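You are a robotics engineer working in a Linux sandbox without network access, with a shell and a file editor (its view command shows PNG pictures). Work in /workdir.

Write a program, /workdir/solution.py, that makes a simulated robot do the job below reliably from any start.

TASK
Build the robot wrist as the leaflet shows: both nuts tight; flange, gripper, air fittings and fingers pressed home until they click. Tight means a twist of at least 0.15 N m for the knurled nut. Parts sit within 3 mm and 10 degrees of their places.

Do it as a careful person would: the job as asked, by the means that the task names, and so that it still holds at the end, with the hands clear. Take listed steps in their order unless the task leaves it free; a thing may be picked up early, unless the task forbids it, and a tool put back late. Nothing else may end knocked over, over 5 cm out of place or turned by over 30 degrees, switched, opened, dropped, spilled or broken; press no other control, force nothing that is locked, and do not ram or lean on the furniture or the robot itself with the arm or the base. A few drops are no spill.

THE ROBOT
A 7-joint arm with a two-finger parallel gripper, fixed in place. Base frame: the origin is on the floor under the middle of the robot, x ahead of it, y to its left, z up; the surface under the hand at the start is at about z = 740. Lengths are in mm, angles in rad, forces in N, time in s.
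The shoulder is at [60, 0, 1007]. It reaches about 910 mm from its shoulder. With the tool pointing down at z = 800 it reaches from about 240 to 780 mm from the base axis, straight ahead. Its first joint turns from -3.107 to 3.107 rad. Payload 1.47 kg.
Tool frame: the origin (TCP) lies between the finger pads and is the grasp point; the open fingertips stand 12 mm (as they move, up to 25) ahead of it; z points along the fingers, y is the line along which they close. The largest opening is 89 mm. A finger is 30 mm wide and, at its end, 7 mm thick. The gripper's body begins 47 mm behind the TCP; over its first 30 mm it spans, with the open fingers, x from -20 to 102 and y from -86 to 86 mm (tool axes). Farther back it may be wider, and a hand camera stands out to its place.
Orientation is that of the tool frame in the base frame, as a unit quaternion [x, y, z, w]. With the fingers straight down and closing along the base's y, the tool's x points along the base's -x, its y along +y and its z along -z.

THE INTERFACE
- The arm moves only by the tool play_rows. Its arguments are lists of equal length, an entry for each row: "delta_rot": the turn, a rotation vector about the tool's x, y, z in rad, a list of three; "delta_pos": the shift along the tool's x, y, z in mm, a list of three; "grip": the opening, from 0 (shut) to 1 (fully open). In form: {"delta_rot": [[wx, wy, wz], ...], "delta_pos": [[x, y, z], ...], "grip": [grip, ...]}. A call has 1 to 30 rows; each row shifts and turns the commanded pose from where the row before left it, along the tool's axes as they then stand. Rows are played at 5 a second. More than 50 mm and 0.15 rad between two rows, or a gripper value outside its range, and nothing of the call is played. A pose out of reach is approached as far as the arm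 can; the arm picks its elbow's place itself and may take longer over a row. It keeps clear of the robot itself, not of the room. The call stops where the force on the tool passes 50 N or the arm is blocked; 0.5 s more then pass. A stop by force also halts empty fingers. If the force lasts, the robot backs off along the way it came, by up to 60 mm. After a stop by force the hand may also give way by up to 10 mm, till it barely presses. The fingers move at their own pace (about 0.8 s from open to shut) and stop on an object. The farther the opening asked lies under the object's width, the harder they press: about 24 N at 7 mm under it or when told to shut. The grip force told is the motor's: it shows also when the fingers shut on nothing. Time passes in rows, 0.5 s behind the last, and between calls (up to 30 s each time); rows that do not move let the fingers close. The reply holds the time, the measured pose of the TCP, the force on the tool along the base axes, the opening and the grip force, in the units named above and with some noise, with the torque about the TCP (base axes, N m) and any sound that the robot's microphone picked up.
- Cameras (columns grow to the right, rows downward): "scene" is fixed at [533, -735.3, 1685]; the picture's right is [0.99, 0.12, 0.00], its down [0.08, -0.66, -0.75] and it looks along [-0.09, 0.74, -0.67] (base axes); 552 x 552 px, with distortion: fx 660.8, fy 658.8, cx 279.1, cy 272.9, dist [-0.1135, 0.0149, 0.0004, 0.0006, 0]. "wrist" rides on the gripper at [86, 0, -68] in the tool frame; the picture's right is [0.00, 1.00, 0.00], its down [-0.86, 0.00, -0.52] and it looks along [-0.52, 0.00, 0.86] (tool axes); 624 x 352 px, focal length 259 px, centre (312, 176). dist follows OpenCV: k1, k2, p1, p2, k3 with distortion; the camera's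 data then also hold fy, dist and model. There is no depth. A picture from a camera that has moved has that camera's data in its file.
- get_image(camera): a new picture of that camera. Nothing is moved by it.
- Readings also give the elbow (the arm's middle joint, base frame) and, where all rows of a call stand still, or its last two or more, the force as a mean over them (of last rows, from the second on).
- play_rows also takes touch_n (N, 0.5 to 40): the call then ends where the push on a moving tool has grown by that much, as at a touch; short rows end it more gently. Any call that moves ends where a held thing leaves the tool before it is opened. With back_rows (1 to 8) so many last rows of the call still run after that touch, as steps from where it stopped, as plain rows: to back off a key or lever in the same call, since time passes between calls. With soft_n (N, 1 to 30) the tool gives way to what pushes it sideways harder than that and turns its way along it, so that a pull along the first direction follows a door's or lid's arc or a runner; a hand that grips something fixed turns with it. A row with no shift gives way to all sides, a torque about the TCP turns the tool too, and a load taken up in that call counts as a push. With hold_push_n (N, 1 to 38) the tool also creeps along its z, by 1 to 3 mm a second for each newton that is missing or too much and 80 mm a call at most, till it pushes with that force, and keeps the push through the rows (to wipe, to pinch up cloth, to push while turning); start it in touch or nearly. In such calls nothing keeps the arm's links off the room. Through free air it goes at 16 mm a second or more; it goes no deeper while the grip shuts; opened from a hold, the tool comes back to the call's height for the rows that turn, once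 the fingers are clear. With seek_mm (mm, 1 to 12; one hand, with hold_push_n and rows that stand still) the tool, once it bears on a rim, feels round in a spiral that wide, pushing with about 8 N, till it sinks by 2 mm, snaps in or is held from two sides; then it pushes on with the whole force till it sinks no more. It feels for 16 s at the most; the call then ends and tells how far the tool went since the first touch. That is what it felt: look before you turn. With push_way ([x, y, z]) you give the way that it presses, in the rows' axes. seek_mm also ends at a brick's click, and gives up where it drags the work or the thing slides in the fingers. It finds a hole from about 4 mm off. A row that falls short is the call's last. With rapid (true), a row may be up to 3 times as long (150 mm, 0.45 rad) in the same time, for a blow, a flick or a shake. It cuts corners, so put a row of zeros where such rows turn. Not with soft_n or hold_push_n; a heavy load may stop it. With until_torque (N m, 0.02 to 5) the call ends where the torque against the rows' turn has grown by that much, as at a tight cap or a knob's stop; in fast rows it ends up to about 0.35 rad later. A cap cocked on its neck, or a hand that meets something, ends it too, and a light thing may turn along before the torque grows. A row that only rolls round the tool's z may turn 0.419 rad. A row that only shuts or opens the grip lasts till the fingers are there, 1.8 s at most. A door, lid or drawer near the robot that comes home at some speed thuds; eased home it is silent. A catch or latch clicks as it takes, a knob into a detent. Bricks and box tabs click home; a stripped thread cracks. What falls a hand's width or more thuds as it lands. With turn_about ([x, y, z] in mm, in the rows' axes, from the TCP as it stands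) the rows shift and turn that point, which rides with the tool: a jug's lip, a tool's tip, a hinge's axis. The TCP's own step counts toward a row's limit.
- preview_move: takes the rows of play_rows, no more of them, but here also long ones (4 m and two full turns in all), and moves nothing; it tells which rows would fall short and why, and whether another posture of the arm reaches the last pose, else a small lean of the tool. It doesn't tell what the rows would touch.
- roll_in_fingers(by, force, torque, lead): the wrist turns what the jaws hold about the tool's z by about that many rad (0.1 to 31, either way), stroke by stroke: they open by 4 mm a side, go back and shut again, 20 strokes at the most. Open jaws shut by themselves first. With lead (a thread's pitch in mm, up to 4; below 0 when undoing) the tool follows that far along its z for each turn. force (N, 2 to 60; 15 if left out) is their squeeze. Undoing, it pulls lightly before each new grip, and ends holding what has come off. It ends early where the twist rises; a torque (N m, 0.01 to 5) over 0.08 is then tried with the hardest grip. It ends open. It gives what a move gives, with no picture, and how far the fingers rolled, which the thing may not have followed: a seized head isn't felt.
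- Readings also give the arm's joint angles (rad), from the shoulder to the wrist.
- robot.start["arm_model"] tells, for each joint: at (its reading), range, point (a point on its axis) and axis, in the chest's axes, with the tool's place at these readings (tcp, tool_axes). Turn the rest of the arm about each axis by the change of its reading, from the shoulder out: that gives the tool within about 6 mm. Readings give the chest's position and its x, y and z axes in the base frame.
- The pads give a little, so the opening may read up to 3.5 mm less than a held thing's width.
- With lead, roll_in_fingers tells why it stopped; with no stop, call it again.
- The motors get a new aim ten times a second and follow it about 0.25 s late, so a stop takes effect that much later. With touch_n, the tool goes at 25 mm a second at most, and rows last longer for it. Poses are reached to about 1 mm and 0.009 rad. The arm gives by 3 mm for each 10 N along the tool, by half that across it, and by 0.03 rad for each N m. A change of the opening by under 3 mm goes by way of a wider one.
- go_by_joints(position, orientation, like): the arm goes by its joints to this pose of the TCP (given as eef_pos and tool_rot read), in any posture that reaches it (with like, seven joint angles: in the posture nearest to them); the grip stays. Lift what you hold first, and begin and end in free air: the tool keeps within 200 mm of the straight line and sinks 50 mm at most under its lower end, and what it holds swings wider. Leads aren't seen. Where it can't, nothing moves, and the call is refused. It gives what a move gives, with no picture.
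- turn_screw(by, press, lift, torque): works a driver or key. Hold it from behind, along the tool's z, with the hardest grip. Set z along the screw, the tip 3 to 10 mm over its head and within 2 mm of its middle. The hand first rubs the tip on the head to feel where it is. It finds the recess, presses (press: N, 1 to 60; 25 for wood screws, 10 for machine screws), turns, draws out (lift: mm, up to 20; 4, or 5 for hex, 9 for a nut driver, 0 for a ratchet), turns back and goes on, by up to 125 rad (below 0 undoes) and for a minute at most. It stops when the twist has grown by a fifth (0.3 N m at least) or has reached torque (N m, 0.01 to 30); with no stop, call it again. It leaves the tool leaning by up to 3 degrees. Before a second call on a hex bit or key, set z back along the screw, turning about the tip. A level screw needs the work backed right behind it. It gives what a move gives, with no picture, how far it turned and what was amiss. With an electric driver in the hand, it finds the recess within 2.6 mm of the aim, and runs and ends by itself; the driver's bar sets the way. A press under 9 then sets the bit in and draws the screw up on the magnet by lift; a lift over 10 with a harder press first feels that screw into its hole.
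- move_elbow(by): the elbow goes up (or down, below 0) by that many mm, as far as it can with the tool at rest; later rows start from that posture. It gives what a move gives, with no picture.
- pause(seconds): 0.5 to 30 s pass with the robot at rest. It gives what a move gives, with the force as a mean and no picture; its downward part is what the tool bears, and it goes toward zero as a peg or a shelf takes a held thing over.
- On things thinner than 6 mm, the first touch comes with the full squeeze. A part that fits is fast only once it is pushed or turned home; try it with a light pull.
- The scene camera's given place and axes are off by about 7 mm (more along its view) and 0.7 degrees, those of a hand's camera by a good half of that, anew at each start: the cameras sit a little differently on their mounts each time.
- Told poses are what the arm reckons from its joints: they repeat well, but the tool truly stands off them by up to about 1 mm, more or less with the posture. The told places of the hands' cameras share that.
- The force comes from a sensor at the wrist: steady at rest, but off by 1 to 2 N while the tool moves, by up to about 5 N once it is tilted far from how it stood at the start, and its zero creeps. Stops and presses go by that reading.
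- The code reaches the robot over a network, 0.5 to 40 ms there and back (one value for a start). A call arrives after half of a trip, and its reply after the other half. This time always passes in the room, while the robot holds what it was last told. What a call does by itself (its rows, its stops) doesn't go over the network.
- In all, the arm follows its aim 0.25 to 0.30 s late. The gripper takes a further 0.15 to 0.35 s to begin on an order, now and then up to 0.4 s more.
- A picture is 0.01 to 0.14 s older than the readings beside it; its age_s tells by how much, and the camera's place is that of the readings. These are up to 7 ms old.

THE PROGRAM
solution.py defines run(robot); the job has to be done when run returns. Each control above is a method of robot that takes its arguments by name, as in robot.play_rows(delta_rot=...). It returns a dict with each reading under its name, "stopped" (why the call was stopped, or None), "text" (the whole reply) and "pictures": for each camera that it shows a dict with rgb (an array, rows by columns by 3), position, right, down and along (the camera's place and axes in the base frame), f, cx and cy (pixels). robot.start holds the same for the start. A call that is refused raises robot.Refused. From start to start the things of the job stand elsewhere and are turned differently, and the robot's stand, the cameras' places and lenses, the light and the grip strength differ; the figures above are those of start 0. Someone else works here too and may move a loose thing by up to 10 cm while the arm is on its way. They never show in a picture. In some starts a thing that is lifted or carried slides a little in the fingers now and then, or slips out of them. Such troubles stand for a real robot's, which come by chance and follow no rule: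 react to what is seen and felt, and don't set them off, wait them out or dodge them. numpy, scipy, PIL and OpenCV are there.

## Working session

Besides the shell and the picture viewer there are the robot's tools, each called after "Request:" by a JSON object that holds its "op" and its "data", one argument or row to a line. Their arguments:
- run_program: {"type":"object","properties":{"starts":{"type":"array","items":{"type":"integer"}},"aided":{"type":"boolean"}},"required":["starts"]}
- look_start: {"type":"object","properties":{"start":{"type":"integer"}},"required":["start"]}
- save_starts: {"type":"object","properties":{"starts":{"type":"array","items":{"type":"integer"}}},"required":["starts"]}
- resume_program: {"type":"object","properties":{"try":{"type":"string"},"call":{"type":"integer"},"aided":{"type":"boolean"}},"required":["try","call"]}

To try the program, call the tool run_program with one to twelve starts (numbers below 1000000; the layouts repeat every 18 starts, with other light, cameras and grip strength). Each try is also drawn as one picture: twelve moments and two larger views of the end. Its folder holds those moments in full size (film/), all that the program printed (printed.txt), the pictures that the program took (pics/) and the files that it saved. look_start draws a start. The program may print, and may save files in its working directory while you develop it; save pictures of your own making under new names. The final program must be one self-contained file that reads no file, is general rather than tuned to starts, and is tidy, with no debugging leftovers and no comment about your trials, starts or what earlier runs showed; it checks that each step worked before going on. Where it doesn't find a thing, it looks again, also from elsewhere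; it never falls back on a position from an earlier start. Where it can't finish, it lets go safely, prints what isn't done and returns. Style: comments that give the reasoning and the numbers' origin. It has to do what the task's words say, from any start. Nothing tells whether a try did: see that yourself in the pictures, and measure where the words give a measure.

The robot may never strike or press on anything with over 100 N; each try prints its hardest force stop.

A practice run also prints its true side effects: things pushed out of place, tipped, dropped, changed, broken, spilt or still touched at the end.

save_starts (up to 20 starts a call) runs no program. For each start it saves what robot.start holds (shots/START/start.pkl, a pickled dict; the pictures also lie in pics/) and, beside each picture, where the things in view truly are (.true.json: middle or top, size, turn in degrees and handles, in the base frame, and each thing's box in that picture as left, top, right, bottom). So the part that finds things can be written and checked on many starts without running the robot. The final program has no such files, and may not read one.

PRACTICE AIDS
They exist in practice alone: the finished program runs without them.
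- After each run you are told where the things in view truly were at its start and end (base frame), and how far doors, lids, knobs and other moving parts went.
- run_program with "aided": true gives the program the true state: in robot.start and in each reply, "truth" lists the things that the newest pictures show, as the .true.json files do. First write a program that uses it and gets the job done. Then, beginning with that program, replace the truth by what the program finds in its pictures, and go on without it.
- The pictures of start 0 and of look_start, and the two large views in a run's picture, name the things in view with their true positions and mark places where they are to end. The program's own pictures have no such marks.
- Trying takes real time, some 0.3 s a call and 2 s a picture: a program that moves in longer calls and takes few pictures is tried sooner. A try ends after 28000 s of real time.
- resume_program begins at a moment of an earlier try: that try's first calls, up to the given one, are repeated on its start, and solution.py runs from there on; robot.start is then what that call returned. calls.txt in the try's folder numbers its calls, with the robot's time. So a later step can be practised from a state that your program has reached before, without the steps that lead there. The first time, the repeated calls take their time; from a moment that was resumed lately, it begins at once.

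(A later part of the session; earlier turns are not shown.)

```bash
cd /workdir && cat src/70_job.py | sed -n 400,744p
```

```text
        for place in sorted(free_places(self.table), key=lambda T: apart(T, self.arm.aim)):
            bare = np.hypot(*(points[:, :2] - place[:2, 3]).T).min() - self.held.kind.radius
            for yaw in (0, 18, -18):
                T = place @ pose(yaw=yaw * DEG) @ stance
                cost = apart(T, self.arm.aim) / 10 + max(0, 45 - bare) + abs(yaw) / 4
                if cost < best[0] and bare > 8:
                    cost += awkwardness(shifted(T @ self.grip, z=4), 20, [opening], points)
                    if to_right:  # even if it comes to lie a little nearer to the robot
                        cost += 2 * sum(righting_cost(self.held.kind, T @ pose(x), points) for x in (0, 20))
                    best = min(best, (cost, T), key=lambda pair: pair[0])
        if best[1] is None:
            raise Trouble("there is no room to set it down")
        return best[1]

    def set_down(self, place):
        """Lowers the held part till it or a finger touches the table, and lets go of it."""
        thing = self.held
        self.glide(shifted(place @ self.grip, z=HANG))
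        self.lower(place, 3)
        self.release(8)
        thing.pose, thing.ground = pose(*place[:2, 3], TABLE, yaw_of(place)), TABLE
        thing.moved = bool(KINDS[thing.name].falls)
        self.loose.append(thing)

    def stow(self):
        """Stands the held part on the table, or in its slot if it is the board."""
        if self.held.kind is not KINDS["driver board"] or not self.reslot():
            self.set_down(self.free_place(pose(yaw=-yaw_of(self.grip))))

    def reslot(self):
        """Puts the board back in the holder's slot. True if it has gone in.

        Held by its edges, it would tip in the fingers if it were rubbed over the slot. So it
        is set down again and again, a little farther across, till it goes 6 mm deeper.
        """
        arm, board, points = self.arm, self.held, self.obstacles()
        slots = [self.holder.pose @ ON_HOLDER[board.name] @ pose(yaw=yaw) for yaw in (0, np.pi)]
        slots = [T for T in slots if spare_reach(shifted(T @ self.grip, z=25)) > 3
                 and clearance(T @ self.grip, [arm.opening + LET_GO], points) > 0]
        if not slots:
            return False
        slot, heights = min(slots, key=lambda T: abs(roll_of(T @ self.grip))), [6]
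        self.glide(shifted(slot @ self.grip, z=25))
        for y in sorted(np.arange(-5, 6) * 0.7, key=abs):
            aim = slot @ pose(y=y)
            arm.move(at_height(arm.aim, (aim @ self.grip)[2, 3] + 16), shifted(aim @ self.grip, z=16))
            heights.append(self.lower(aim, 6))
            if heights[-1] < max(heights) - 4:
                self.release()
                board.pose, self.on_holder[board.name] = aim, inv(self.holder.pose) @ aim
                self.loose.append(board)
                return True
        return False

    def turn_over(self, thing, free):
        """Takes a fallen or propped part one step nearer to standing free on the table.

        One that stands on its head is tipped over. One that lies is first laid out with
        its top end toward the robot, and then raised by a quarter turn of the hand.
        """
        kind, lies = thing.kind, thing.kind.lies
        if lies and KINDS[thing.name].reversible and abs(roll_of(thing.pose)) < np.pi / 2:
            thing.pose = thing.pose @ pose(yaw=np.pi)
        if lies and free and righting_cost(kind, thing.pose, self.obstacles(but=thing)) < 14:
            if thing.name == "driver board":
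                outward = pointing_down(0, 0, 0, bearing_of(self.holder.pose))
                self.refind(self.holder, self.look_at(self.holder, outward)[0])
            self.take(thing, thing.pose @ righting_grip(kind))
            thing.kind, self.grip = KINDS[thing.name], inv(kind.stance) @ self.grip
            self.righted.add(thing.name)
            return self.stow()
        tool, room = self.choose_grip(thing)
        if not room:
            raise Trouble("there is no room to grip it where it has fallen")
        # Across its middle it may be wider than where it is pinched.
        across = np.ptp(apply(inv(tool), np.vstack(thing.solids()))[:, 1])
        self.take(thing, tool, 1, across, slack=2 if free else 12)
        if lies:
            return self.set_down(self.free_place(pose(yaw=np.pi), to_right=True))
        tipped = pose(z=10) @ turn([0, lean_of(self.grip) - 55 * DEG, 0]) if kind.fall and free else pose()
        self.set_down(self.free_place(tipped @ pose(yaw=-yaw_of(self.grip))))
        thing.pose = pose(*thing.pose[:3, 3], bearing_of(thing.pose))  # its top end is now the far one

    def check_board(self, board):
        """Finds out whether the board, put back in its slot after a fall, stands on its head."""
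        yaw = bearing_of(board.pose) + wrap(yaw_of(board.pose) - bearing_of(board.pose), np.pi)
        views = self.look_at(board, pointing_down(0, 0, 0, yaw), [(10, 70), (10, -70)])
        board.pose = locate(views[0], board.kind, board.pose, 5, 8 * DEG)[0]
        if upside_down(views, board.pose):
            board.kind = board.kind.fallen(Fall(board.kind.width, tips=board.kind.tips))

    def find(self, name):
        """A loose part of that name, standing upright. One that has strayed comes first."""
        things = [thing for thing in self.loose if thing.name == name]
        if not things:
            raise Trouble("it is not in sight")
        thing = max(things, key=lambda thing: thing.moved)
        for _ in range(10):
            if name in self.on_holder and name in self.righted:
                self.check_board(thing)
            free = not thing.moved or self.examine(thing)
            if free and not thing.kind.fall:
                return thing
            self.turn_over(thing, free)
        raise Trouble("it won't stand up")

    # -- fitting

    def refind(self, base, view):
        """The frame and the holder stand loose, so they are measured anew before a part goes in."""
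        hidden = solids_of([self.in_hand()] + self.stack())
        found, share = locate(view, base.kind, base.pose, 0, hidden=hidden)
        if share < 0.6:
            found, share = locate(view, base.kind, base.pose, 10, 6 * DEG, hidden)
        log("  ", base.name, inv(base.pose) @ found, share)
        if share < 0.5:
            raise Trouble(f"the {base.name} is not where it was")
        base.pose = found

    def put(self, place):
        """Brings the held part to its place and leaves it there. True if it was felt to sit."""
        kind = self.held.kind
        tool = best_landing(kind, self.grip, self.frame.pose @ place, self.obstacles())[1]
        log("   landing", roll_of(tool) / DEG)
        goal = inv(self.frame.pose) @ tool @ inv(self.grip)
        # The hand stops short, so that the camera sees the frame past what it holds.
        aside = pose(yaw=yaw_of(tool))[:2, :2] @ [-45, 65 if self.held.name in PLATES else 0]
        self.glide(self.aloft(shifted(tool, *aside)))
        self.refind(self.frame, self.look())
        self.offered = True
        height = self.insert(self.frame.pose @ goal, kind.lead, short_of_seat(kind, self.grip))
        # Much more than 14 N would push the part up between the pads.
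        if self.unlatched(kind):
            self.push(14)
        self.release()
        return not self.unlatched(kind) if kind.clicks else abs(height) < SEATED

    def unlatched(self, kind):
        """Whether a click is still missing, of this next part or of one before it."""
        return self.arm.latched < kind.clicks + sum(part.kind.clicks for part in self.built)

    def over(self, seat):
        """How high the held part is over a seat, if it has not slid in the fingers."""
        if not self.holding():
            raise Trouble("it has slipped out of the fingers")
        return self.in_hand().pose[2, 3] - seat[2, 3]

    def lower(self, seat, lead, short=0.0):
        """Lowers the part till it touches, slowly at the mouth and at the seat."""
        tool = seat @ self.grip
        now, end, legs = self.arm.aim[2, 3] - tool[2, 3], short or -3, []
        for z, step in ((lead + SLIDE, 4), (lead - 3, 1.2), (SLIDE, 4), (end, 1.2)):
            if end <= z < now:
                now = z
                legs.append((shifted(tool, z=z), step))
        self.arm.feel(TOUCH, *legs)
        log("   touch", self.in_hand().pose[:3, 3] - seat[:3, 3], self.arm.force)
        return self.over(seat)

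    def push(self, force, **options):
        down = -self.arm.aim[2, :3]
        self.arm.play([self.arm.aim] * 5, hold_push_n=force, push_way=down.tolist(), **options)
        log("   push", force, options, self.arm.force, extra(self.arm.reply))

    def insert(self, seat, lead, short=0.0):
        """Feels the held part in at the mouth of its seat and on down; gives its height then.

        A part may have slid down in the fingers, so one that stops high may yet be home.
        It is in for sure once it clicks or is well below the mouth.
        """
        arm, kind = self.arm, self.held.kind
        latched = arm.latched
        # If it won't go in, it is tried again turned by what moves its key by 0.5 mm.
        for shift in (0, 0.5, -0.5) if kind.turns else (0, 0):
            aim = seat @ pose(yaw=shift / kind.key)
            above = within_reach(shifted(aim @ self.grip, z=lead + HANG))
            level = max(arm.aim[2, 3], above[2, 3])
            arm.move(*(within_reach(at_height(T, level)) for T in (arm.aim, above)), above, step=20)
            height = self.lower(aim, lead, short)
            while height > short + SEATED and arm.latched == latched:
                # Feeling round a rod that it is on already would only drag the frame.
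                on_rod = kind.pierced and apart(seat, self.frame.pose) > 20 and height < lead - 3
                self.push(8, **({} if on_rod else {"seek_mm": 2.5}))
                part, before, height = self.in_hand().pose, height, self.over(seat)
                log("      now", part[:3, 3] - seat[:3, 3])
                if height > before - 1.5 or apart(part, seat) > 3:
                    break
                if height > short + SEATED and arm.latched == latched:
                    height = self.lower(at_height(part, seat[2, 3]), lead, short)
            if arm.latched > latched or height < lead - 3 and apart(self.in_hand().pose, seat) < 5:
                return height
        raise Trouble(f"it stops {height:.0f} mm over its seat")

    def looks_fitted(self, part):
        """Whether a picture from above shows the part, posed in the frame's axes, in place."""
        arm, thing = self.arm, Thing(part.name, self.frame.pose @ part.pose)
        self.built.append(part)
        try:
            arm.move(self.aloft(arm.aim))
            arm.grip = OPEN
            arm.move(self.aloft(self.vantage(thing, arm.aim)))
            view = self.look()
            self.refind(self.frame, view)
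        finally:
            self.built.pop()
        found, share = locate(view, part.kind, self.frame.pose @ part.pose, 2, 8 * DEG)
        off = inv(self.frame.pose @ part.pose) @ found
        log("   fitted", off, share, "latched", arm.latched)
        show(view, part.kind, found)
        if part.name in ("tool flange", "gripper body") and share > 0.5:
            part.pose = part.pose @ pose(yaw=yaw_of(off))
        return share > 0.4 and apart(off, pose()) < 3

    def press(self, part):
        """Presses on the part with the fingertips; gives how high over its seat it stands."""
        arm, kind = self.arm, part.kind
        seat, opening = self.frame.pose @ part.pose, min(14, 0.55 * kind.width) * kind.pierced
        points = self.obstacles()
        tools = [seat @ pointing_down(0, 0, kind.height + tip_length(opening), yaw)
                 for yaw in np.arange(0, 360, 180 if kind.turns else 30) * DEG]
        tool = min(tools, key=lambda T: (awkwardness(T, 20, [opening], points), abs(roll_of(T))))
        arm.move(self.aloft(arm.aim))
        arm.grip = opening
        self.travel(shifted(tool, z=min(kind.lead, 25) + 6))
        if arm.feel(TOUCH, (shifted(tool, z=-4), 1.5)):
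            for force in (12, 25):
                if self.unlatched(kind) or force < 20 and arm.tool[2, 3] > tool[2, 3] + SEATED:
                    self.push(force)
        log("   pressed", arm.tool[:3, 3] - tool[:3, 3], arm.latched)
        height = arm.tool[2, 3] - tool[2, 3]
        arm.move(shifted(arm.aim, z=12))
        return max(height, SEATED) if self.unlatched(kind) and height > -SEATED else height

    def tighten(self):
        """Screws the last nut down till the twist rises, and feels that it is on the plate."""
        nut = self.built.pop()
        try:
            for _ in range(3):
                thing = Thing(nut.name, self.frame.pose @ nut.pose)
                grip = pointing_down(0, 0, 3 + tip_length(nut.kind.width), 0)
                self.come_down(best_landing(nut.kind, grip, thing.pose, self.obstacles())[1],
                               thing, nut.kind.width)
                tight = self.roll()
                nut.pose[2, 3] = 96
                height = self.press(nut)
                if tight and abs(height) < 1:
                    return
                nut.pose[2, 3] += np.clip(height, 0, THREAD)
            raise Trouble("it doesn't come tight on the plate")
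        finally:
            self.built.append(nut)

    def roll(self):
        """Turns the nut between the fingers. True once it resists with the twist asked for."""
        arm, axis = self.arm, self.arm.aim.copy()
        # Six turns take three calls.
        for _ in range(4):
            stopped = arm.call("roll_in_fingers", by=31, force=15, torque=TIGHT, lead=1.0) or ""
            arm.grip = arm.opening
            log("   roll", arm.reply["t"], arm.tool[:3, 3] - axis[:3, 3], arm.opening, extra(arm.reply))
            slipped = re.search(r"at about ([\d.]+) N m", stopped)
            if "torque asked" in stopped or slipped and float(slipped[1]) > 0.17:
                return True
            arm.move(pointing_down(*axis[:2, 3], arm.aim[2, 3], yaw_of(arm.aim)))
        return False

    # -- one step after the other

    def add(self, name, x, y, z):
        """Fits a part, or finishes fitting one that was left at its seat."""
        part = Thing(name, pose(yaw=self.twist) @ pose(x, y, z))
        if not self.charted:
            self.survey()
        thing = None if self.offered else self.find(name)
        for _ in range(3):
            if thing:
                self.fetch(thing, self.frame.pose @ part.pose, self.offered)
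                felt = self.put(part.pose)
                if self.looks_fitted(part) and felt:
                    break
            height, seat = self.press(part), self.frame.pose @ part.pose
            if abs(height) < SEATED:
                break
            self.offered = height > 0
            thing = (Thing(name, shifted(seat, z=height), ground=seat[2, 3] + part.kind.sunk)
                     if self.offered else self.find(name))
        else:
            raise Trouble("it doesn't go home")
        self.offered, self.mishap, self.bumps, self.refuted = False, None, [], []
        self.built.append(part)
        if name in ("tool flange", "gripper body"):
            self.twist = yaw_of(part.pose)

    def let_go(self):
        """Sets down what the hand still holds, and opens the fingers."""
        if self.holding():
            self.offered = False
            self.stow()
        else:
            self.release(8)

    def persist(self, name, action, *arguments):
        """Does something; if that goes wrong, lets go, looks round and tries again."""
        for attempt in range(ATTEMPTS):
            try:
                if attempt:
                    self.let_go()
                return action(*arguments)
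            except Trouble as why:
                print(f"{name}: {why}")
                log("TROUBLE", name, why, self.arm.tool, self.arm.reply["t"])
                self.charted = False
                if self.held and not self.holding():
                    self.mishap = self.arm.tool
        raise Trouble(f"the {name} could not be fitted")

    def step(self, name, *place):
        self.persist(name, self.add, name, *place)
        if name == "knurled nut":
            if SKIP_NUTS: return  # dev
            self.persist(name, self.tighten)

    def withdraw(self):
        """Leaves the empty hand high over the table's front, clear of everything."""
        self.let_go()
        self.rise()
        if self.frame:
            inward = pose(yaw=bearing_of(self.arm.aim))[:2, 0] * -80
            self.arm.move(shifted(self.arm.aim, *inward))


def run(robot):
    job, steps = Job(robot), list(STEPS)
    try:
        while steps:
            job.step(*steps[0])
            steps.pop(0)
    except (Trouble, robot.Refused) as why:
        print(f"Stopped: {why}. Not done: {', '.join(step[0] for step in steps)}.")
    try:
        job.withdraw()
    except (Trouble, robot.Refused) as why:
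        print(f"The hand could not be taken clear: {why}.")
    if not steps:
        print("The wrist is built.")
```

```bash
cd /workdir && cat src/20_parts.py; cat dev_tail.py | head -120; ls; ls tmp | head -80
```

```text
# --------------------------------------------------------------------------- the parts
# All sizes were measured on close pictures of the parts. A part's origin is the middle of
# its underside, and its axes are those that it has in the finished wrist: x along the
# line of the two rods, y away from the board's socket.

@dataclass
class Fall:
    """A way in which a part can come to rest on the table, other than upright."""
    width: float              # between the pads
    pinch: float = None       # where along it the fingers' lower corner goes; None on its head
    spin: float = 0.0         # its turn about its own axis: at 0 its +x side is down
    dip: float = 0.0          # how its top end slopes down
    tips: float = 0.0         # height of what the fingertips must stay over


@dataclass(eq=False)
class Kind:
    colour: str
    solids: list              # convex pieces: what it hides and what the hand must miss
    rims: list                # edges that are seen from above
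    outline: int = None       # the solid whose silhouette is fitted as well
    turns: int = 0            # how often it repeats in a full turn; 0: it is round
    rests: float = 0.0        # height of its underside over the table, as laid out
    width: float = 0.0        # between the pads, along its y
    length: float = None      # the same along its x, if it has flats
    tips: float = 0.0         # how far down it the fingertips go: as far as its seat lets them
    lead: float = 0.0         # how far over its seat it first meets the wrist
    sunk: float = -np.inf     # how far its seat lies under the face on which the fingers land
    key: float = 1.0          # how far from its axis it is held against turning there
    pierced: bool = False     # a rod or a shaft stands out of it there
    clicks: bool = False
    reversible: bool = False  # its two ends are alike
    holes: tuple = ()         # in a broad top, where they might be taken for a stray part
    falls: tuple = ()
    fall: Fall = None         # a fallen part is a kind of its own, see fallen()
    stance: np.ndarray = None

    def __post_init__(self):
        self.rims = np.vstack(self.rims + [np.zeros((0, 6))])
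        points = np.vstack(self.solids)
        self.height, self.radius = points[:, 2].max(), np.hypot(*points[:, :2].T).max()
        self.lies = bool(self.fall and self.fall.pinch)
        self.stances = [self] + [self.fallen(fall) for fall in self.falls]

    def span(self, grip):
        """Its size between the pads, for the tool posed so in its axes."""
        return abs(grip[1, 1]) * self.width + abs(grip[0, 1]) * self.length if self.length else self.width

    def fallen(self, fall):
        """The part lying over the origin with its top end toward +x, or on its head.

        The stance of that kind is the pose of the part's own axes in it.
        """
        lies = fall.pinch is not None
        T = turn([0, np.pi / 2 + fall.dip if lies else np.pi, 0]) @ pose(z=-self.height / 2, yaw=fall.spin)
        T = shifted(T, z=-apply(T, np.vstack(self.solids))[:, 2].min())
        return Kind(self.colour, [apply(T, solid) for solid in self.solids], [], outline=0,
                    turns=1 if lies else self.turns, width=fall.width, tips=fall.tips,
                    length=self.height if lies else self.length, fall=fall, stance=T)


ROD = 46.0        # the rods stand this far from the frame's middle
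ROD_TOP = 113.0
DECK = 20.0       # top of the frame's black plate, on which the stack is built
SOCKET = -37.0    # y of the board's socket
THREAD = 6.0      # a nut slides down its rod to this far over the plate; the pitch is 1 mm
SIDES = (1, -1)
PLATE = slab(114, 52, 10)

KINDS = {
    "frame": Kind(
        "any", [prism(slab(160, 130, 6), 0, 9), prism(slab(118, 82, 8, y=-7), 9, DECK),
         prism(slab(50, 50), DECK, 28), prism(slab(47, 11, y=SOCKET), DECK, 29)]
        + [prism(disc(3, s * ROD), DECK, ROD_TOP) for s in SIDES],
        [rim(slab(160.3, 130.2, 6), 9, 4), rim(slab(118, 82, 8, y=-7), 17.7, 3),
         rim(slab(47.5, 11.4, y=SOCKET), 28.6, 2)], turns=1),
    "holder": Kind(
        "grey", [prism(slab(180, 100, 4), 0, 10), prism(disc(8, 62, 30), 10, 26)],
        [rim(slab(180.2, 100, 4), 10, 4)]
        + [rim(slab(8.6, 12.6, x=x, y=-30), 10, 1) for x in (-62, -22)], turns=1),
    # An A3 sheet that leans back by 28 degrees against its prop; the origin is at its foot.
    "leaflet": Kind(
        "any", [np.c_[np.vstack([slab(200, 420, x=100), slab(4, 420, x=140)]), [0] * 4 + [265] * 4]],
        [], turns=1),
    "plate rest": Kind(
        "grey", [prism(slab(10, 150, x=32 * s), 0, 12) for s in SIDES] + [prism(slab(54, 12), 0, 3)],
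        [rim(slab(10, 150, x=32 * s), 12, 4) for s in SIDES], turns=2),
    "stepper motor": Kind(
        "grey", [prism(slab(42, 42, 4), 0, 38), prism(disc(4), 38, 51),
                 prism(slab(16, 7, y=24.5), 3, 12)],
        [rim(slab(42, 42, 4), 37.8, 2)]
        + [rim(disc(1.2, 15.5 * a, 15.5 * b), 38.5) for a in SIDES for b in SIDES],
        turns=1, width=42, length=42, tips=14.5, lead=10, key=21,
        falls=(Fall(42, 30), Fall(42, 30, np.pi / 2), Fall(42, 30, np.pi))),
    "driver board": Kind(
        "green", [prism(slab(36, 1.6), 0, 42), prism(slab(16, 6, y=-3.8), 13, 29)],
        [rim(slab(36, 1.6), 42)], outline=0,
        turns=1, rests=4, width=1.6, length=36, tips=31, lead=9, key=18,
        falls=(Fall(16, 21, -np.pi / 2, tips=1.6), Fall(36, 26, np.pi / 2))),
    "long spacer": Kind(
        "grey", [prism(disc(9), 0, 38)], [rim(disc(9), 37.8), rim(disc(3.2), 37.8)],
        width=18, tips=26, lead=ROD_TOP - DECK, pierced=True, reversible=True,
        falls=(Fall(18, 22),)),
    "motor plate": Kind(
        "grey", [prism(PLATE, 0, 6)],
        [rim(PLATE, 6, 3), rim(disc(11.6), 6, 2)] + [rim(disc(3.4, s * ROD), 6) for s in SIDES],
        turns=2, rests=12, width=52, length=114, tips=-0.5, lead=ROD_TOP - 58, key=ROD,
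        pierced=True, holes=(prism(disc(11.6), 0, 6.1),)),
    "shaft coupling": Kind(
        "orange", [prism(disc(10), 0, 24)], [rim(disc(10), 24), rim(key(5.25, 4.2), 24, 0.6)],
        turns=2, width=20, tips=7, lead=9, key=4, reversible=True, falls=(Fall(20, 18),)),
    # Fallen, the shaft rests on its collar and on its top end.
    "output shaft": Kind(
        "grey", [prism(disc(8), 10, 15), prism(disc(5), 15, 29), prism(key(4, 3), 0, 38)],
        [rim(disc(7.8), 14.7, 1), rim(key(4.05, 3), 37.3, 0.8), rim(key(3.5, 2.5), 38, 0.8)],
        turns=2, width=10, tips=16.5, lead=10, key=4, falls=(Fall(10, 23, dip=12 * DEG),)),
    "short spacer": Kind(
        "black", [prism(disc(8.9), 0.3, 23.7)], [rim(disc(3.2), 23.7)], outline=0,
        width=18, tips=4, lead=ROD_TOP - 64, pierced=True, reversible=True,
        falls=(Fall(18, 18),)),
    "bearing plate": Kind(
        "black", [prism(PLATE, 0, 7.7)],
        [rim(disc(13.1), 7.7, 3)] + [rim(disc(3.3, s * ROD), 7.7) for s in SIDES], outline=0,
        turns=2, rests=12, width=52, length=114, tips=-7, lead=ROD_TOP - 88, key=ROD,
        pierced=True, holes=(prism(disc(13.1), 0, 7.8),)),
    "ball bearing": Kind(
        "grey", [prism(disc(13), 0, 8)], [rim(disc(r), 8) for r in (13, 10.8, 7.2)],
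        rests=19, width=26, tips=-2, lead=20, sunk=5, pierced=True, reversible=True,
        falls=(Fall(26, 8),)),
    "knurled nut": Kind(
        "yellow", [prism(disc(10.7), 0.3, 12.7)], [rim(disc(10.7), 12.7), rim(disc(3.1), 12.7)],
        width=22, tips=2, lead=ROD_TOP - 102, pierced=True, reversible=True,
        falls=(Fall(22, 12),)),
    "tool flange": Kind(
        "grey", [prism(disc(20), 0, 10)] + [prism(disc(2.5, 13 * s), 10, 17) for s in SIDES],
        [rim(disc(20), 9.7, 2), rim(key(4.3, 3.3), 9.7, 1)]
        + [rim(disc(2.5, 13 * s), 16.2) for s in SIDES],
        turns=2, width=40, tips=0, lead=9, key=4, clicks=True),
    "gripper body": Kind(
        "red", [prism(slab(56, 46, 5), 0.3, 29.5)],
        [rim(slab(7.9, 11.7, x=19 * s), 29.6) for s in SIDES]
        + [rim(disc(2.3, y=14 * s), 29.5) for s in SIDES], outline=0,
        turns=2, width=46, length=56, tips=6, lead=7, key=13, clicks=True,
        falls=(Fall(46, 22), Fall(56, 22, np.pi / 2))),
    "air fitting": Kind(
        "blue", [prism(disc(6), 6, 16.5), prism(disc(4.7), 16.5, 21), prism(disc(2.3), 0, 6)],
        [rim(disc(1.7), 21.3), rim(disc(4.7), 20.3)], outline=0,
        width=12, tips=8.5, lead=6, clicks=True, falls=(Fall(12, 15), Fall(12, tips=5))),
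    "gripper finger": Kind(
        "red", [prism(slab(12, 18, 1.3), 9, 40.5), prism(slab(8, 12), 0, 42)],
        [rim(slab(12, 17.6, 1.4), 40.3)], outline=0,
        turns=2, width=18, length=12, tips=25, lead=8, key=6, clicks=True,
        falls=(Fall(18, 24), Fall(12, 22, np.pi / 2), Fall(18, tips=18))),
}

# The leaflet's order: each part with the place of its underside in the frame's axes.
STEPS = [
    ("stepper motor", 0, 0, DECK), ("driver board", 0, SOCKET, DECK),
    ("long spacer", ROD, 0, DECK), ("long spacer", -ROD, 0, DECK),
    ("motor plate", 0, 0, 58), ("shaft coupling", 0, 0, 60), ("output shaft", 0, 0, 73),
    ("short spacer", ROD, 0, 64), ("short spacer", -ROD, 0, 64),
    ("bearing plate", 0, 0, 88), ("ball bearing", 0, 0, 91),
    ("knurled nut", ROD, 0, 96 + THREAD), ("knurled nut", -ROD, 0, 96 + THREAD),
    ("tool flange", 0, 0, 102), ("gripper body", 0, 0, 112),
    ("air fitting", 0, 14, 135), ("air fitting", 0, -14, 135),
    ("gripper finger", 19, 0, 134), ("gripper finger", -19, 0, 134),
]
# Two parts wait on the holder, in its axes: the board in a slot, the bearing on a peg.
ON_HOLDER = {"driver board": pose(0, 28.8, 4), "ball bearing": pose(62, 30, 19)}
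PLATES = ("bearing plate", "motor plate")


@dataclass(eq=False)
class Thing:
    name: str
    pose: np.ndarray
    kind: Kind = None
    ground: float = TABLE  # height of the face around it
    moved: bool = False    # it has turned up in a new place, and may have fallen over

    def __post_init__(self):
        self.kind = self.kind or KINDS[self.name]

    def solids(self):
        """Till it has been examined, a part that seems to lie might just as well stand."""
        solids = self.kind.solids + (KINDS[self.name].solids if self.moved and self.kind.fall else [])
        return [apply(self.pose, solid) for solid in solids]


def solids_of(things):
    return [solid for thing in things if thing for solid in thing.solids()]


def holes_of(things):
    return [apply(thing.pose, hole) for thing in things if thing for hole in thing.kind.holes]


def broad_top(solid):
    """The corners of its top if that is level and wide enough for a part to come to rest on."""
    top = np.split(solid, 2)[1]
    return top if np.ptp(top[:, 2]) < 1 and min(cv2.minAreaRect(np.float32(top[:, :2]))[1]) > 51 else None


def levels_near(spot, reach, solids):
    """The heights of the broad faces, the table among them, that lie open within reach of a spot."""
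    tops = [np.float32(top) for top in map(broad_top, solids) if top is not None]
    return {max([TABLE] + [float(top[0, 2]) for top in tops
                           if cv2.pointPolygonTest(top[:, :2].copy(), (x, y), False) >= 0])
            for radius in np.linspace(0, reach, 8) for x, y in disc(radius, *spot[:2])}



# ===== development tail =====
import pickle as _pk, os as _os, time as _time, traceback as _tb, copy as _copy
np.set_printoptions(precision=2,suppress=True,linewidth=200)
def _fmt(a):
    if isinstance(a,np.ndarray) and a.shape==(4,4):
        return '<%.2f %.2f %.2f | %.1f %.1f %.1f>'%(*a[:3,3],*(rotvec_of(a)/DEG))
    if isinstance(a,(float,np.floating)): return '%.2f'%a
    return str(a)
_LOG=['log.txt']
def log(*a): print(*[_fmt(x) for x in a],file=open(_LOG[0],'a'))
_STD={'stopped','text','t','eef_pos','tool_rot','force','ft_torque','opening','grasp_force','joint angles','elbow','chest position','chest axes','truth','pictures',"joints allow a turn about the tool's z of",'mean force'}
def extra(r): return {k:(v[:70] if isinstance(v,str) else v) for k,v in r.items() if k not in _STD or (k=='stopped' and v) if not k.startswith('stopped in')}
_shown=[]
def show(view,kind,T):
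    uv=view.project(apply(T,view.edges(kind,T)[:,:3])); c=(uv.min(0)+uv.max(0))/2; r=np.ptp(uv,axis=0).max()/2+14; s=80/r
    im=cv2.warpAffine(view.rgb[:,:,::-1],np.array([[s,0,80-s*c[0]],[0,s,80-s*c[1]]]),(160,160),flags=cv2.INTER_CUBIC)
    im=(255*(im/255.)**.7).astype(np.uint8)
    for q in ((uv-c)*s+80)[::2]: cv2.circle(im,(int(q[0]*16),int(q[1]*16)),10,(255,0,255),-1,cv2.LINE_AA,4)
    cv2.putText(im,str(_R[0].n if _R else ''),(2,12),0,.4,(0,255,255))
    _shown.append(im); ims=_shown+[im*0]*(-len(_shown)%12)
    cv2.imwrite('shown.png',np.vstack([np.hstack(ims[i:i+12]) for i in range(0,len(ims),12)]))
def log_stock(job,chart,name=None):
    im=np.dstack([60*chart.top+150*chart.taken()]*3).astype(np.uint8); im[(chart.top>0)&~np.any([l.open for l in chart.layers],0)]=(80,0,0)
    for f in job.loose+job.strays+[job.frame,job.holder,job.rest,job.leaflet]:
        if not f: continue
        for s in f.solids()[:2]: cv2.polylines(im,[cv2.convexHull(chart.cell(s).round().astype(np.int32))],1,(255,0,255) if f in job.strays else (0,0,255))
        cv2.putText(im,'%s%.0f'%(f.name.split()[0][:2]+f.name.split()[-1][0],getattr(f,'share',0)*100),tuple(chart.cell(f.pose[:3,3]).astype(int)+[4,-4]),0,.33,(0,255,0))
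    job.chart_im=im
    if _R: cv2.imwrite('chart%d.png'%job.sweeps,im)
    miss=[s[0] for s in STEPS[len(job.built):]]
    for t in job.loose: miss.remove(t.name)
    job.miss=miss
    log('STOCK missing',miss,'strays',[t.name for t in job.strays],'moved',[(t.name,KINDS[t.name].stances.index(t.kind),t.pose[:2,3].round()) for t in job.loose if t.moved],'least %.2f'%min([getattr(t,'share',1) for t in job.loose]+[1]),'cpu %.0f'%_time.process_time())
def draw_thing(view,thing,size=160):
    P=[view.project(s) for s in thing.solids()]; uv=np.vstack(P); c=(uv.min(0)+uv.max(0))/2; r=np.ptp(uv,axis=0).max()/2+14; s=size/2/r
    im=cv2.warpAffine(view.rgb[:,:,::-1],np.array([[s,0,size/2-s*c[0]],[0,s,size/2-s*c[1]]]),(size,size),flags=cv2.INTER_CUBIC)
    im=(255*(im/255.)**.7).astype(np.uint8)
    for p in P: cv2.polylines(im,[np.int32(cv2.convexHull(np.float32((p-c)*s+size/2))*16)],1,(255,0,255),1,cv2.LINE_AA,4)
    return im
def log_examined(job,found,views,spot,known,what):
    M=sorted(find_stray.matches,key=lambda m:-m[0])[:4]
    log('   '+what,found and found.name,found and found.pose,'off',found and apart(found.pose,spot),['s%d z%.0f %.0f/%.2f'%(KINDS[m[2].name].stances.index(m[2].kind),m[2].ground-TABLE,*m[:2]) for m in M],'cpu %.0f'%_time.process_time())
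    if not found: return
    tr=[t for t in getattr(job.arm.robot,'truths',{}).get(found.name,[]) if np.hypot(*(np.array(t['centre'][:2])-spot[:2,3]))<(170 if what=='searched' else 40)]
    for t in tr: log('      true',t['name'],apply(inv(found.pose),t['centre']),'z',t['centre'][2]-TABLE,'yaw',t['yaw'],'tilt',t['tilt'])
    if not _R: return
    _pk.dump(dict(views=[{k:v for k,v in vars(w).items() if k!='tones'} for w in views],name=found.name,spot=spot,others=known,truth=tr,what=what),open('exam%04d.pkl'%_R[0].n,'wb'))
    for v in views[:3]:
        im=draw_thing(v,found); cv2.putText(im,what[0].upper()+'%d'%_R[0].n,(2,12),0,.4,(0,255,255)); _shown.append(im)
    ims=_shown+[im*0]*(-len(_shown)%12)
    cv2.imwrite('shown.png',np.vstack([np.hstack(ims[i:i+12]) for i in range(0,len(ims),12)]))
_R=[]; SKIP_NUTS=False
class _Robot:
    def __init__(s,robot,n=0): s.r=robot; s.n=n; s.Refused=robot.Refused; s.start=robot.start; s.last_truth=[]; s.truths={}; _R[:]=[s]
    def __getattr__(s,name):
        def f(**k):
            s.n+=1; d=getattr(s.r,name)(**k)
            if 'truth' in d:
                s.last_truth=d['truth']
                if name=='get_image': s.truths.update({t['name']:[u for u in d['truth'] if u['name']==t['name']] for t in d['truth']})
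            if d.get('heard'): log('      [heard %d]'%s.n,d['heard'])
            if d.get('stopped') and 'touch_n' not in k and 'hold_push_n' not in k and name!='roll_in_fingers': log('      [stopped %d]'%s.n,d['stopped'])
            return d
        return f
def _save(job,k):
    ids={}
    def enc(b):
        if isinstance(b,Thing): return ('T',id(b),b.name,b.pose,KINDS[b.name].stances.index(b.kind),b.ground,b.moved)
        if isinstance(b,list) and b and isinstance(b[0],Thing): return ('L',[enc(t) for t in b])
        return ('B',vars(b)) if isinstance(b,Table) else ('V',b)
    d={a:enc(b) for a,b in vars(job).items() if a not in('arm','views','chart_im','overviews')}
    _pk.dump(dict(n=job.arm.robot.n,k=k,job=d,arm={a:b for a,b in vars(job.arm).items() if a not in('robot','reply')},reply={a:b for a,b in job.arm.reply.items() if a!='pictures'}),open('state%02d.pkl'%k,'wb'))
def _load(robot,path):
    s=_pk.load(open(path,'rb')); r=_Robot(robot,s['n']); r.start=s['reply']; job=Job(r); ids={}
    def dec(e):
        if e[0]=='T' and len(e)==2: return Thing(*e[1])
        if e[0]=='T': return ids.setdefault(e[1],Thing(e[2],e[3],KINDS[e[2]].stances[e[4] or 0],*e[5:7]))
        return [dec(x) if x[0]=='T' else Thing(*x) for x in e[1]] if e[0]=='L' else Table(**e[1]) if e[0]=='B' else e[1]
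    for a,e in s['job'].items(): setattr(job,a,dec(e))
    vars(job.arm).update(s['arm']); job.surveyed=job.frame is not None
    return job,s['k']
def _truth(job,name):
    out=[]
    for t in job.arm.robot.last_truth:
        p=apply(inv(job.frame.pose),t['centre'])
        if t['name']==name and np.hypot(*p[:2])<80: out.append(p.round(1).tolist()+[round(wrap(t['yaw']-yaw_of(job.frame.pose)/DEG,360)),t['tilt']])
    return out
def run(robot):
    job,k0=_load(robot,RESUME) if RESUME else (Job(_Robot(robot)),0)
    try:
        if LAST<0: job.survey(); _save(job,0); return
        for k in range(k0,min(len(STEPS),LAST+1)):
            _save(job,k); log('STEP',k,STEPS[k][0],'call',job.arm.robot.n,'t',job.arm.reply['t'])
            job.step(*STEPS[k])
            if job.arm.robot.last_truth: log('   truth',_truth(job,STEPS[k][0]))
        _save(job,k+1); log('END latched',job.arm.latched,'t',job.arm.reply['t'])
        if LAST>=len(STEPS): job.withdraw()
    except Exception:
        log('FAILED',_tb.format_exc())
__pycache__
crops.py
dev_tail.py
geo.py
lg.sh
lib.py
m1.py
m2.py
m3.py
m4.py
mk.sh
mkfinal.py
old
pics
runs
shots
solution.py
src
st.py
start0
sw.py
tex.py
tmp
tplan.py
tsurvey.py
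vis.py
a.png
b.png
cal.py
col.py
dbg1.py
e1.py
e2.py
e3.py
e4.py
e_after.py
e_drop.py
e_drop2.py
e_fall.py
e_hang.py
e_hang2.py
e_short.py
e_some.py
ex.py
final.py
fk.py
fm.py
k.py
k2.py
k3.py
m18.png
mount0.pkl
mounts.pkl
o1.txt
o2.txt
sc.py
sc0.png
sc1.png
sc2.png
sh.py
sh2.py
sh3.py
shaft.pkl
sil.py
t10.py
t7.py
t8.py
t9.py
tb.py
ts.log
tst.py
wr0.png
wr1.png
x.py
```

```bash
cd /workdir && sed -n 395,520p runs/035_start118/calls.txt | awk '{printf "%s | ", $0} END {print ""}'; ls runs/035_start118/pics | grep png | tail -60 | tr '\n' ' '
```

```text
395 1094.9 s play_rows | 396 1094.9 s get_image | 397 1096.9 s go_by_joints | 398 1097.9 s play_rows | 399 1097.9 s get_image | 400 1100.2 s go_by_joints | 401 1101.2 s play_rows | 402 1101.2 s get_image | 403 1103.1 s go_by_joints | 404 1104.1 s play_rows | 405 1104.1 s get_image | 406 1105.6 s go_by_joints | 407 1106.6 s play_rows | 408 1106.6 s get_image | 409 1108.4 s go_by_joints | 410 1109.4 s play_rows | 411 1109.4 s get_image | 412 1115.0 s play_rows | 413 1117.4 s play_rows | 414 1119.8 s go_by_joints | 415 1121.8 s play_rows | 416 1124.7 s play_rows | 417 1126.2 s play_rows | 418 1127.8 s play_rows | 419 1128.8 s play_rows | 420 1129.7 s play_rows | 421 1130.9 s play_rows | 422 1130.9 s get_image | 423 1133.0 s play_rows | 424 1134.5 s go_by_joints | 425 1136.1 s play_rows | 426 1136.1 s get_image | 427 1137.5 s go_by_joints | 428 1138.5 s play_rows | 429 1138.5 s get_image | 430 1140.0 s go_by_joints | 431 1141.0 s play_rows | 432 1141.0 s get_image | 433 1142.1 s go_by_joints | 434 1143.1 s play_rows | 435 1143.1 s get_image | 436 1145.1 s go_by_joints | 437 1146.1 s play_rows | 438 1146.1 s get_image | 439 1148.3 s go_by_joints | 440 1149.3 s play_rows | 441 1149.3 s get_image | 442 1151.3 s go_by_joints |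 443 1152.2 s play_rows | 444 1152.2 s get_image | 445 1153.5 s go_by_joints | 446 1154.5 s play_rows | 447 1154.5 s get_image | 448 1156.0 s go_by_joints | 449 1157.0 s play_rows | 450 1157.0 s get_image | 451 1158.7 s go_by_joints | 452 1159.7 s play_rows | 453 1159.7 s get_image | 454 1161.2 s go_by_joints | 455 1162.2 s play_rows | 456 1162.2 s get_image | 457 1168.3 s play_rows | 458 1170.3 s play_rows | 459 1173.1 s go_by_joints | 460 1175.9 s play_rows | 461 1178.9 s play_rows | 462 1180.4 s play_rows | 463 1182.0 s play_rows | 464 1183.0 s play_rows | 465 1183.9 s play_rows | 466 1185.1 s play_rows | 467 1185.1 s get_image | 468 1187.1 s play_rows | 469 1188.5 s go_by_joints | 470 1190.3 s play_rows | 471 1190.3 s get_image | 472 1192.0 s go_by_joints | 473 1193.0 s play_rows | 474 1193.0 s get_image | 475 1194.2 s go_by_joints | 476 1195.1 s play_rows | 477 1195.1 s get_image | 478 1196.6 s go_by_joints | 479 1197.5 s play_rows | 480 1197.5 s get_image | 481 1198.8 s go_by_joints | 482 1199.8 s play_rows | 483 1199.8 s get_image | 484 1201.7 s go_by_joints | 485 1202.7 s play_rows | 486 1202.7 s get_image | 487 1204.1 s go_by_joints | 488 1205.1 s play_rows | 489 1205.1 s get_image | 490 1206.8 s go_by_joints | 491 1207.8 s play_rows | 492 1207.8 s get_image | 493 1209.5 s go_by_joints | 494 1210.4 s play_rows | 495 1210.4 s get_image | 496 1211.8 s go_by_joints | 497 1212.8 s play_rows | 498 1212.8 s get_image | 499 1214.4 s go_by_joints | 500 1215.4 s play_rows | 501 1215.4 s get_image | 502 1222.0 s play_rows | 503 1224.3 s play_rows | 504 1226.5 s go_by_joints | 505 1228.5 s play_rows | 506 1231.5 s play_rows | 507 1233.0 s play_rows | 508 1234.6 s play_rows | 509 1235.6 s play_rows | 510 1236.5 s play_rows | 511 1237.7 s play_rows | 512 1237.7 s get_image |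 513 1239.8 s play_rows | 514 1242.1 s go_by_joints | 515 1244.1 s play_rows | 516 1244.1 s get_image | 517 1245.2 s go_by_joints | 518 1246.2 s play_rows | 519 1246.2 s get_image | 520 1247.5 s go_by_joints | 
517_scene.png 521_wrist.png 524_wrist.png 527_wrist.png 530_wrist.png 533_wrist.png 536_wrist.png 539_wrist.png 542_wrist.png 545_wrist.png 548_wrist.png 551_wrist.png 562_scene.png 566_wrist.png 569_wrist.png 572_wrist.png 575_wrist.png 578_wrist.png 581_wrist.png 584_wrist.png 587_wrist.png 590_wrist.png 593_wrist.png 596_wrist.png 607_scene.png 611_wrist.png 614_wrist.png 617_wrist.png 620_wrist.png 623_wrist.png 626_wrist.png 629_wrist.png 632_wrist.png 635_wrist.png 638_wrist.png 641_wrist.png 652_scene.png 656_wrist.png 659_wrist.png 662_wrist.png 665_wrist.png 668_wrist.png 671_wrist.png 674_wrist.png 677_wrist.png 680_wrist.png 683_wrist.png 686_wrist.png 697_scene.png 701_wrist.png 704_wrist.png 707_wrist.png 710_wrist.png 713_wrist.png 716_wrist.png 719_wrist.png 722_wrist.png 725_wrist.png 728_wrist.png 731_wrist.png 
```

```bash
cd /workdir && sed -n 310,392p runs/035_start118/calls.txt | awk '{printf "%s %s %s | ", $1,$2,substr($4,1,4)} END {print ""}'; ls runs/035_start118/pics | grep png | awk -F_ '$1>330 && $1<480' | tr '\n' ' '; python3 - <<'E'
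import json,glob,numpy as np
for f in sorted(glob.glob('runs/035_start118/pics/*_wrist.json')):
    n=int(f.split('/')[-1][:3])
    if 340<n<450:
        d=json.load(open(f)); print(n,np.round(d['position'],1),np.round(d['along'],2),np.round(d['right'],2))
E
```

```text
310 944.3 play | 311 946.6 play | 312 948.6 play | 313 953.3 play | 314 953.3 get_ | 315 955.5 play | 316 960.8 play | 317 962.3 play | 318 963.5 play | 319 965.2 play | 320 965.2 get_ | 321 967.3 play | 322 969.6 go_b | 323 972.8 play | 324 972.8 get_ | 325 974.9 play | 326 977.7 play | 327 979.6 play | 328 984.8 play | 329 984.8 get_ | 330 987.0 play | 331 992.0 play | 332 993.6 play | 333 994.7 play | 334 995.9 play | 335 995.9 get_ | 336 998.0 play | 337 1000.5 go_b | 338 1003.9 play | 339 1003.9 get_ | 340 1007.1 play | 341 1009.3 play | 342 1010.6 play | 343 1017.3 play | 344 1017.3 get_ | 345 1019.5 play | 346 1023.5 play | 347 1025.8 play | 348 1027.0 play | 349 1028.0 play | 350 1029.9 play | 351 1029.9 get_ | 352 1032.1 play | 353 1033.8 go_b | 354 1036.6 play | 355 1036.6 get_ | 356 1039.7 play | 357 1041.8 play | 358 1043.2 play | 359 1048.4 play | 360 1048.4 get_ | 361 1050.6 play | 362 1055.6 play | 363 1057.0 play | 364 1058.0 play | 365 1059.9 play | 366 1059.9 get_ | 367 1060.9 play | 368 1063.9 play | 369 1065.0 go_b | 370 1067.0 play | 371 1070.0 play | 372 1071.5 play | 373 1073.1 play | 374 1074.1 play | 375 1075.0 play | 376 1076.2 play | 377 1076.2 get_ | 378 1078.2 play | 379 1079.6 go_b | 380 1081.1 play | 381 1081.1 get_ | 382 1082.8 go_b | 383 1083.8 play | 384 1083.8 get_ | 385 1084.9 go_b | 386 1085.9 play | 387 1085.9 get_ | 388 1088.0 go_b | 389 1088.9 play | 390 1088.9 get_ | 391 1091.0 go_b | 392 1091.9 play | 
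336_wrist.png 357_wrist.png 362_wrist.png 368_wrist.png 372_wrist.png 377_wrist.png 384_wrist.png 388_wrist.png 393_wrist.png 400_wrist.png 404_wrist.png 410_wrist.png 416_wrist.png 427_scene.png 431_wrist.png 434_wrist.png 437_wrist.png 440_wrist.png 443_wrist.png 446_wrist.png 449_wrist.png 452_wrist.png 455_wrist.png 458_wrist.png 461_wrist.png 472_scene.png 476_wrist.png 479_wrist.png 357 [640.6 -45.2 863.2] [-0.51 -0.08 -0.86] [ 0.17 -0.99 -0.  ]
362 [651.4 208.2 971.1] [-0.49 -0.18 -0.86] [ 0.34 -0.94 -0.  ]
368 [645.2 205.  969.2] [-0.49 -0.17 -0.85] [ 0.34 -0.94  0.  ]
372 [394.2 376.2 875.5] [-0.46 -0.23 -0.86] [ 0.45 -0.89  0.  ]
377 [639.6 225.4 981.3] [-0.33 -0.39 -0.86] [ 0.77 -0.64 -0.  ]
384 [639.3 226.4 993.3] [-0.33 -0.4  -0.86] [ 0.77 -0.64 -0.  ]
388 [216.  382.1 867. ] [-0.19 -0.48 -0.86] [ 0.93 -0.38  0.  ]
393 [ 639.1  221.5 1008.5] [-0.46 -0.24 -0.86] [ 0.47 -0.88 -0.  ]
400 [ 620.   211.7 1006.1] [-0.46 -0.23 -0.86] [ 0.46 -0.89 -0.  ]
404 [340.5 217.8 866.5] [-0.41 -0.32 -0.86] [ 0.61 -0.79  0.  ]
410 [ 653.7  213.6 1023.2] [-0.38 -0.35 -0.86] [ 0.68 -0.73  0.  ]
416 [ 637.6  199.1 1007.4] [-0.38 -0.35 -0.86] [ 0.68 -0.73  0.  ]
431 [ 849.     1.8 1069.3] [ 0.13  0.13 -0.98] [ 0.71 -0.7  -0.  ]
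434 [ 726.1   -2.6 1070. ] [-0. -0. -1.] [ 0.71 -0.7  -0.  ]
437 [ 729.3  120.8 1070.2] [ 0.13  0.14 -0.98] [ 0.71 -0.71 -0.  ]
440 [ 605.7  116.6 1070.1] [-0.   -0.01 -1.  ] [ 0.71 -0.7   0.  ]
443 [ 609.2  240.  1070.6] [ 0.13  0.13 -0.98] [ 0.71 -0.7  -0.  ]
446 [ 485.3  235.8 1070.6] [-0. -0. -1.] [ 0.71 -0.71 -0.  ]
449 [ 488.1  358.4 1069.9] [ 0.14  0.13 -0.98] [ 0.71 -0.7   0.  ]
```

```bash
cd /workdir && cat src/60_plan.py | sed -n 1,130p
```

```text
# ----------------------------------------------------------------- choosing grips and ways

GAPES = (16.0, 11.0, 7.0)  # how much wider than a part the fingers come down, as room allows
LET_GO = 4.0    # how much they open to leave it
SLIDE = 11.0    # a carried part may hang this much lower in the fingers than it was gripped
BERTH = 20.0    # what hand and load keep from the table and from other things on their way
HANG = 25.0     # a tall part that slips can land while still between the fingers: BERTH and a margin


def skin(solids):
    """Points on the solids' upper edges and sides: the hand comes from above."""
    points = [np.zeros((0, 3))]
    for solid in solids:
        low, high = np.split(solid, 2)
        levels = np.arange(1, 0, -20 / max(20, np.linalg.norm(high[0] - low[0])))
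        points += [along_loop(low + (high - low) * k, 5)[:, :3] for k in levels] + [low]
    return np.vstack(points)


def lids(solids, level):
    """Points all over those broad tops of the solids that stand over the level."""
    tops = [top for top in map(broad_top, solids) if top is not None and top[0, 2] > level + 2]
    return [along_loop(top + (top.mean(0) - top) * k, 6)[:, :3] for top in tops for k in np.arange(1, 7) / 10]


def hand_boxes(openings):
    """The hand at each of the openings, as boxes that are open toward the arm.

    A row is x from, x to, y from, y to (on both sides) and the box's front end. The sizes
    are the task's and those seen in pictures.
    """
    boxes = [(-20, 20, 0, 70, -47), (62, 104, 0, 24, -47), (-42, 42, 0, 45, -77),
             (20, 70, 0, 10, -80)]
    for opening in openings:
        tip, gap = tip_length(opening), opening / 2
        boxes += [(-15, 15, gap, gap + 7.5, tip), (-15, 15, gap, gap + 10, tip - 7),
                  (-15, 15, gap, gap + 13, tip - 17), (-16, 16, gap, gap + 20, tip - 30),
                  (-20, 20, gap, 60 + 0.6 * gap, tip - 50)]
    return np.array(boxes)


def hand_points(openings):
    return np.array([(x, side * y, z) for x0, x1, y0, y1, z in hand_boxes(openings)
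                     for x in np.linspace(x0, x1, 3) for y in np.linspace(y0, y1, 3)
                     for side in SIDES])


def hand_outline(openings):
    """Points on the hand and on the round housing behind it."""
    return np.vstack([hand_points(openings)] + [prism(disc(45)[::4], z, z - 45) for z in (-90, -180)])


def clearance(tool, openings, points):
    """The least distance of hand and wrist to the points; below 0 if it meets them or the table."""
    x0, x1, y0, y1, z1 = hand_boxes(openings).T
    lowest = min((x * tool[2, 0] - y1 * abs(tool[2, 1]) + z1 * tool[2, 2]).min() for x in (x0, x1))
    wrist = wrist_of(tool)[0]
    if min(tool[2, 3] + lowest, wrist[2] - WRIST_SIZE) < TABLE + 0.7:
        return -1.0
    room = np.linalg.norm(points - wrist, axis=1).min(initial=200) - WRIST_SIZE
    p = apply(inv(tool), points)
    x, y, z = p[(np.hypot(p[:, 0], p[:, 1]) < 150) & (p[:, 2] < 60)].T[..., None]
    out = np.array([np.maximum(x0 - x, x - x1), np.maximum(y0 - abs(y), abs(y) - y1), z - z1])
    return (np.linalg.norm(np.maximum(out, 0), axis=0) + np.minimum(out.max(0), 0)).min(initial=min(room, 50))


def grip_on(thing, yaw, lean=0.0, tilt=0.0):
    """The tool's pose in a standing part's axes.

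    A leaning finger dips with one corner, so the part is then taken nearer to that corner.
    """
    kind = thing.kind
    span = kind.span(pose(yaw=yaw))
    corner = np.clip(lean / (30 * DEG), -1, 1) * (0 if thing.name in PLATES else 9)
    dip = (15 - abs(corner)) * abs(np.sin(lean)) + (span / 2 + 10) * abs(np.sin(tilt))
    tips = max(kind.tips, thing.ground + 1.5 - thing.pose[2, 3]) + dip
    return pointing_down(0, 0, tips, yaw, lean, tilt) @ pose(corner, 0, -tip_length(min(span, OPEN)))


def awkwardness(tool, headroom, openings, points):
    """The cost of working in this pose and up to headroom over it; infinite if it can't be."""
    reach = min(spare_reach(shifted(tool, z=h)) for h in (0, headroom))
    if reach < 3 or max(openings) > OPEN:
        return np.inf
    if abs(roll_of(tool)) > ROLL_LIMIT or elbow_up(tool)[5] < BEND_LIMIT:
        return np.inf
    room = clearance(tool, openings, points)
    if room < 0.5:
        return np.inf
    return 40 / (1 + min(room, 20)) + 0.3 * roll_of(tool) ** 2


def short_of_seat(kind, grip):
    """How far over its seat a part is let go, so that the fingertips miss the seat's rim."""
    tips = apply(grip, [(x, 0, tip_length(kind.span(grip))) for x in (-15, 15)])[:, 2].min()
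    return max(0.0, kind.sunk + 1 - tips)


def best_landing(kind, grip, seat, points):
    """The cheapest of the tool poses that bring a held part to its seat, with its cost."""
    count, short, span = kind.turns or 24, short_of_seat(kind, grip), kind.span(grip)
    tools = [seat @ pose(yaw=2 * np.pi * k / count) @ grip for k in range(count)]
    costs = [awkwardness(shifted(tool, z=short), kind.lead + SLIDE, (span, span + LET_GO), points)
             for tool in tools]
    return min(costs), tools[int(np.argmin(costs))]


def best_grip(thing, seat, points):
    """The grip that leaves most room where the thing stands and at its seat; None if none does.

    The hand leans only as far as the arm's reach makes it. Without a seat the part is just
    to be fetched: the pads need not meet its flats, and in a tight spot they may take it
    with their edge, or higher up.
    """
    kind, plate = thing.kind, thing.name in PLATES
    yaws = np.arange(24) * np.pi / 12 + bearing_of(thing.pose) - yaw_of(thing.pose)
    if kind.length:
        yaws = np.r_[np.arange(4) * np.pi / 2, [] if seat is not None or plate or kind.fall else yaws]
    shifts = [(0, 0)] if seat is not None else [(x, z) for z in (0, 5, 10) for x in (0, 10, -10)]
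    best = (np.inf, None)
    for size in np.arange(0, 57 if seat is None else 37, 4) * DEG:
        # A thin plate stays level between tilted pads, so for it the hand may also tilt.
        slants = {(s * size, 0) for s in SIDES} | {(0, s * size / 2) for s in SIDES if plate}
        for slant, (aside, up) in itertools.product(slants, shifts):
            # A plain upright grip on the middle of the usual flats is the surest.
            plain = size / DEG + 5 * (size > 0) + 40 * (slant[1] != 0) + abs(aside) + 4 * up
            at_seat = 0 if seat is None else None
            for yaw in yaws if plain < best[0] and not (aside and size) else ():
                grip = shifted(grip_on(thing, yaw, *slant), z=up) @ pose(aside)
                span = kind.span(grip)
```

```bash
cd /workdir && python3 - <<'E'
import cv2,numpy as np
ims=[]
for n in (368,384,393,400,410,416):
    im=cv2.imread(f'runs/035_start118/pics/{n}_wrist.png')[0:200,180:460]
    im=cv2.resize((255*(im/255.)**.7).astype(np.uint8),None,fx=1.6,fy=1.6,interpolation=cv2.INTER_CUBIC); cv2.putText(im,str(n),(3,16),0,.6,(0,255,255),2); ims.append(im)
cv2.imwrite('tmp/a.png',np.vstack([np.hstack(ims[:3]),np.hstack(ims[3:])]))
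E
```

```text
(no output)
```

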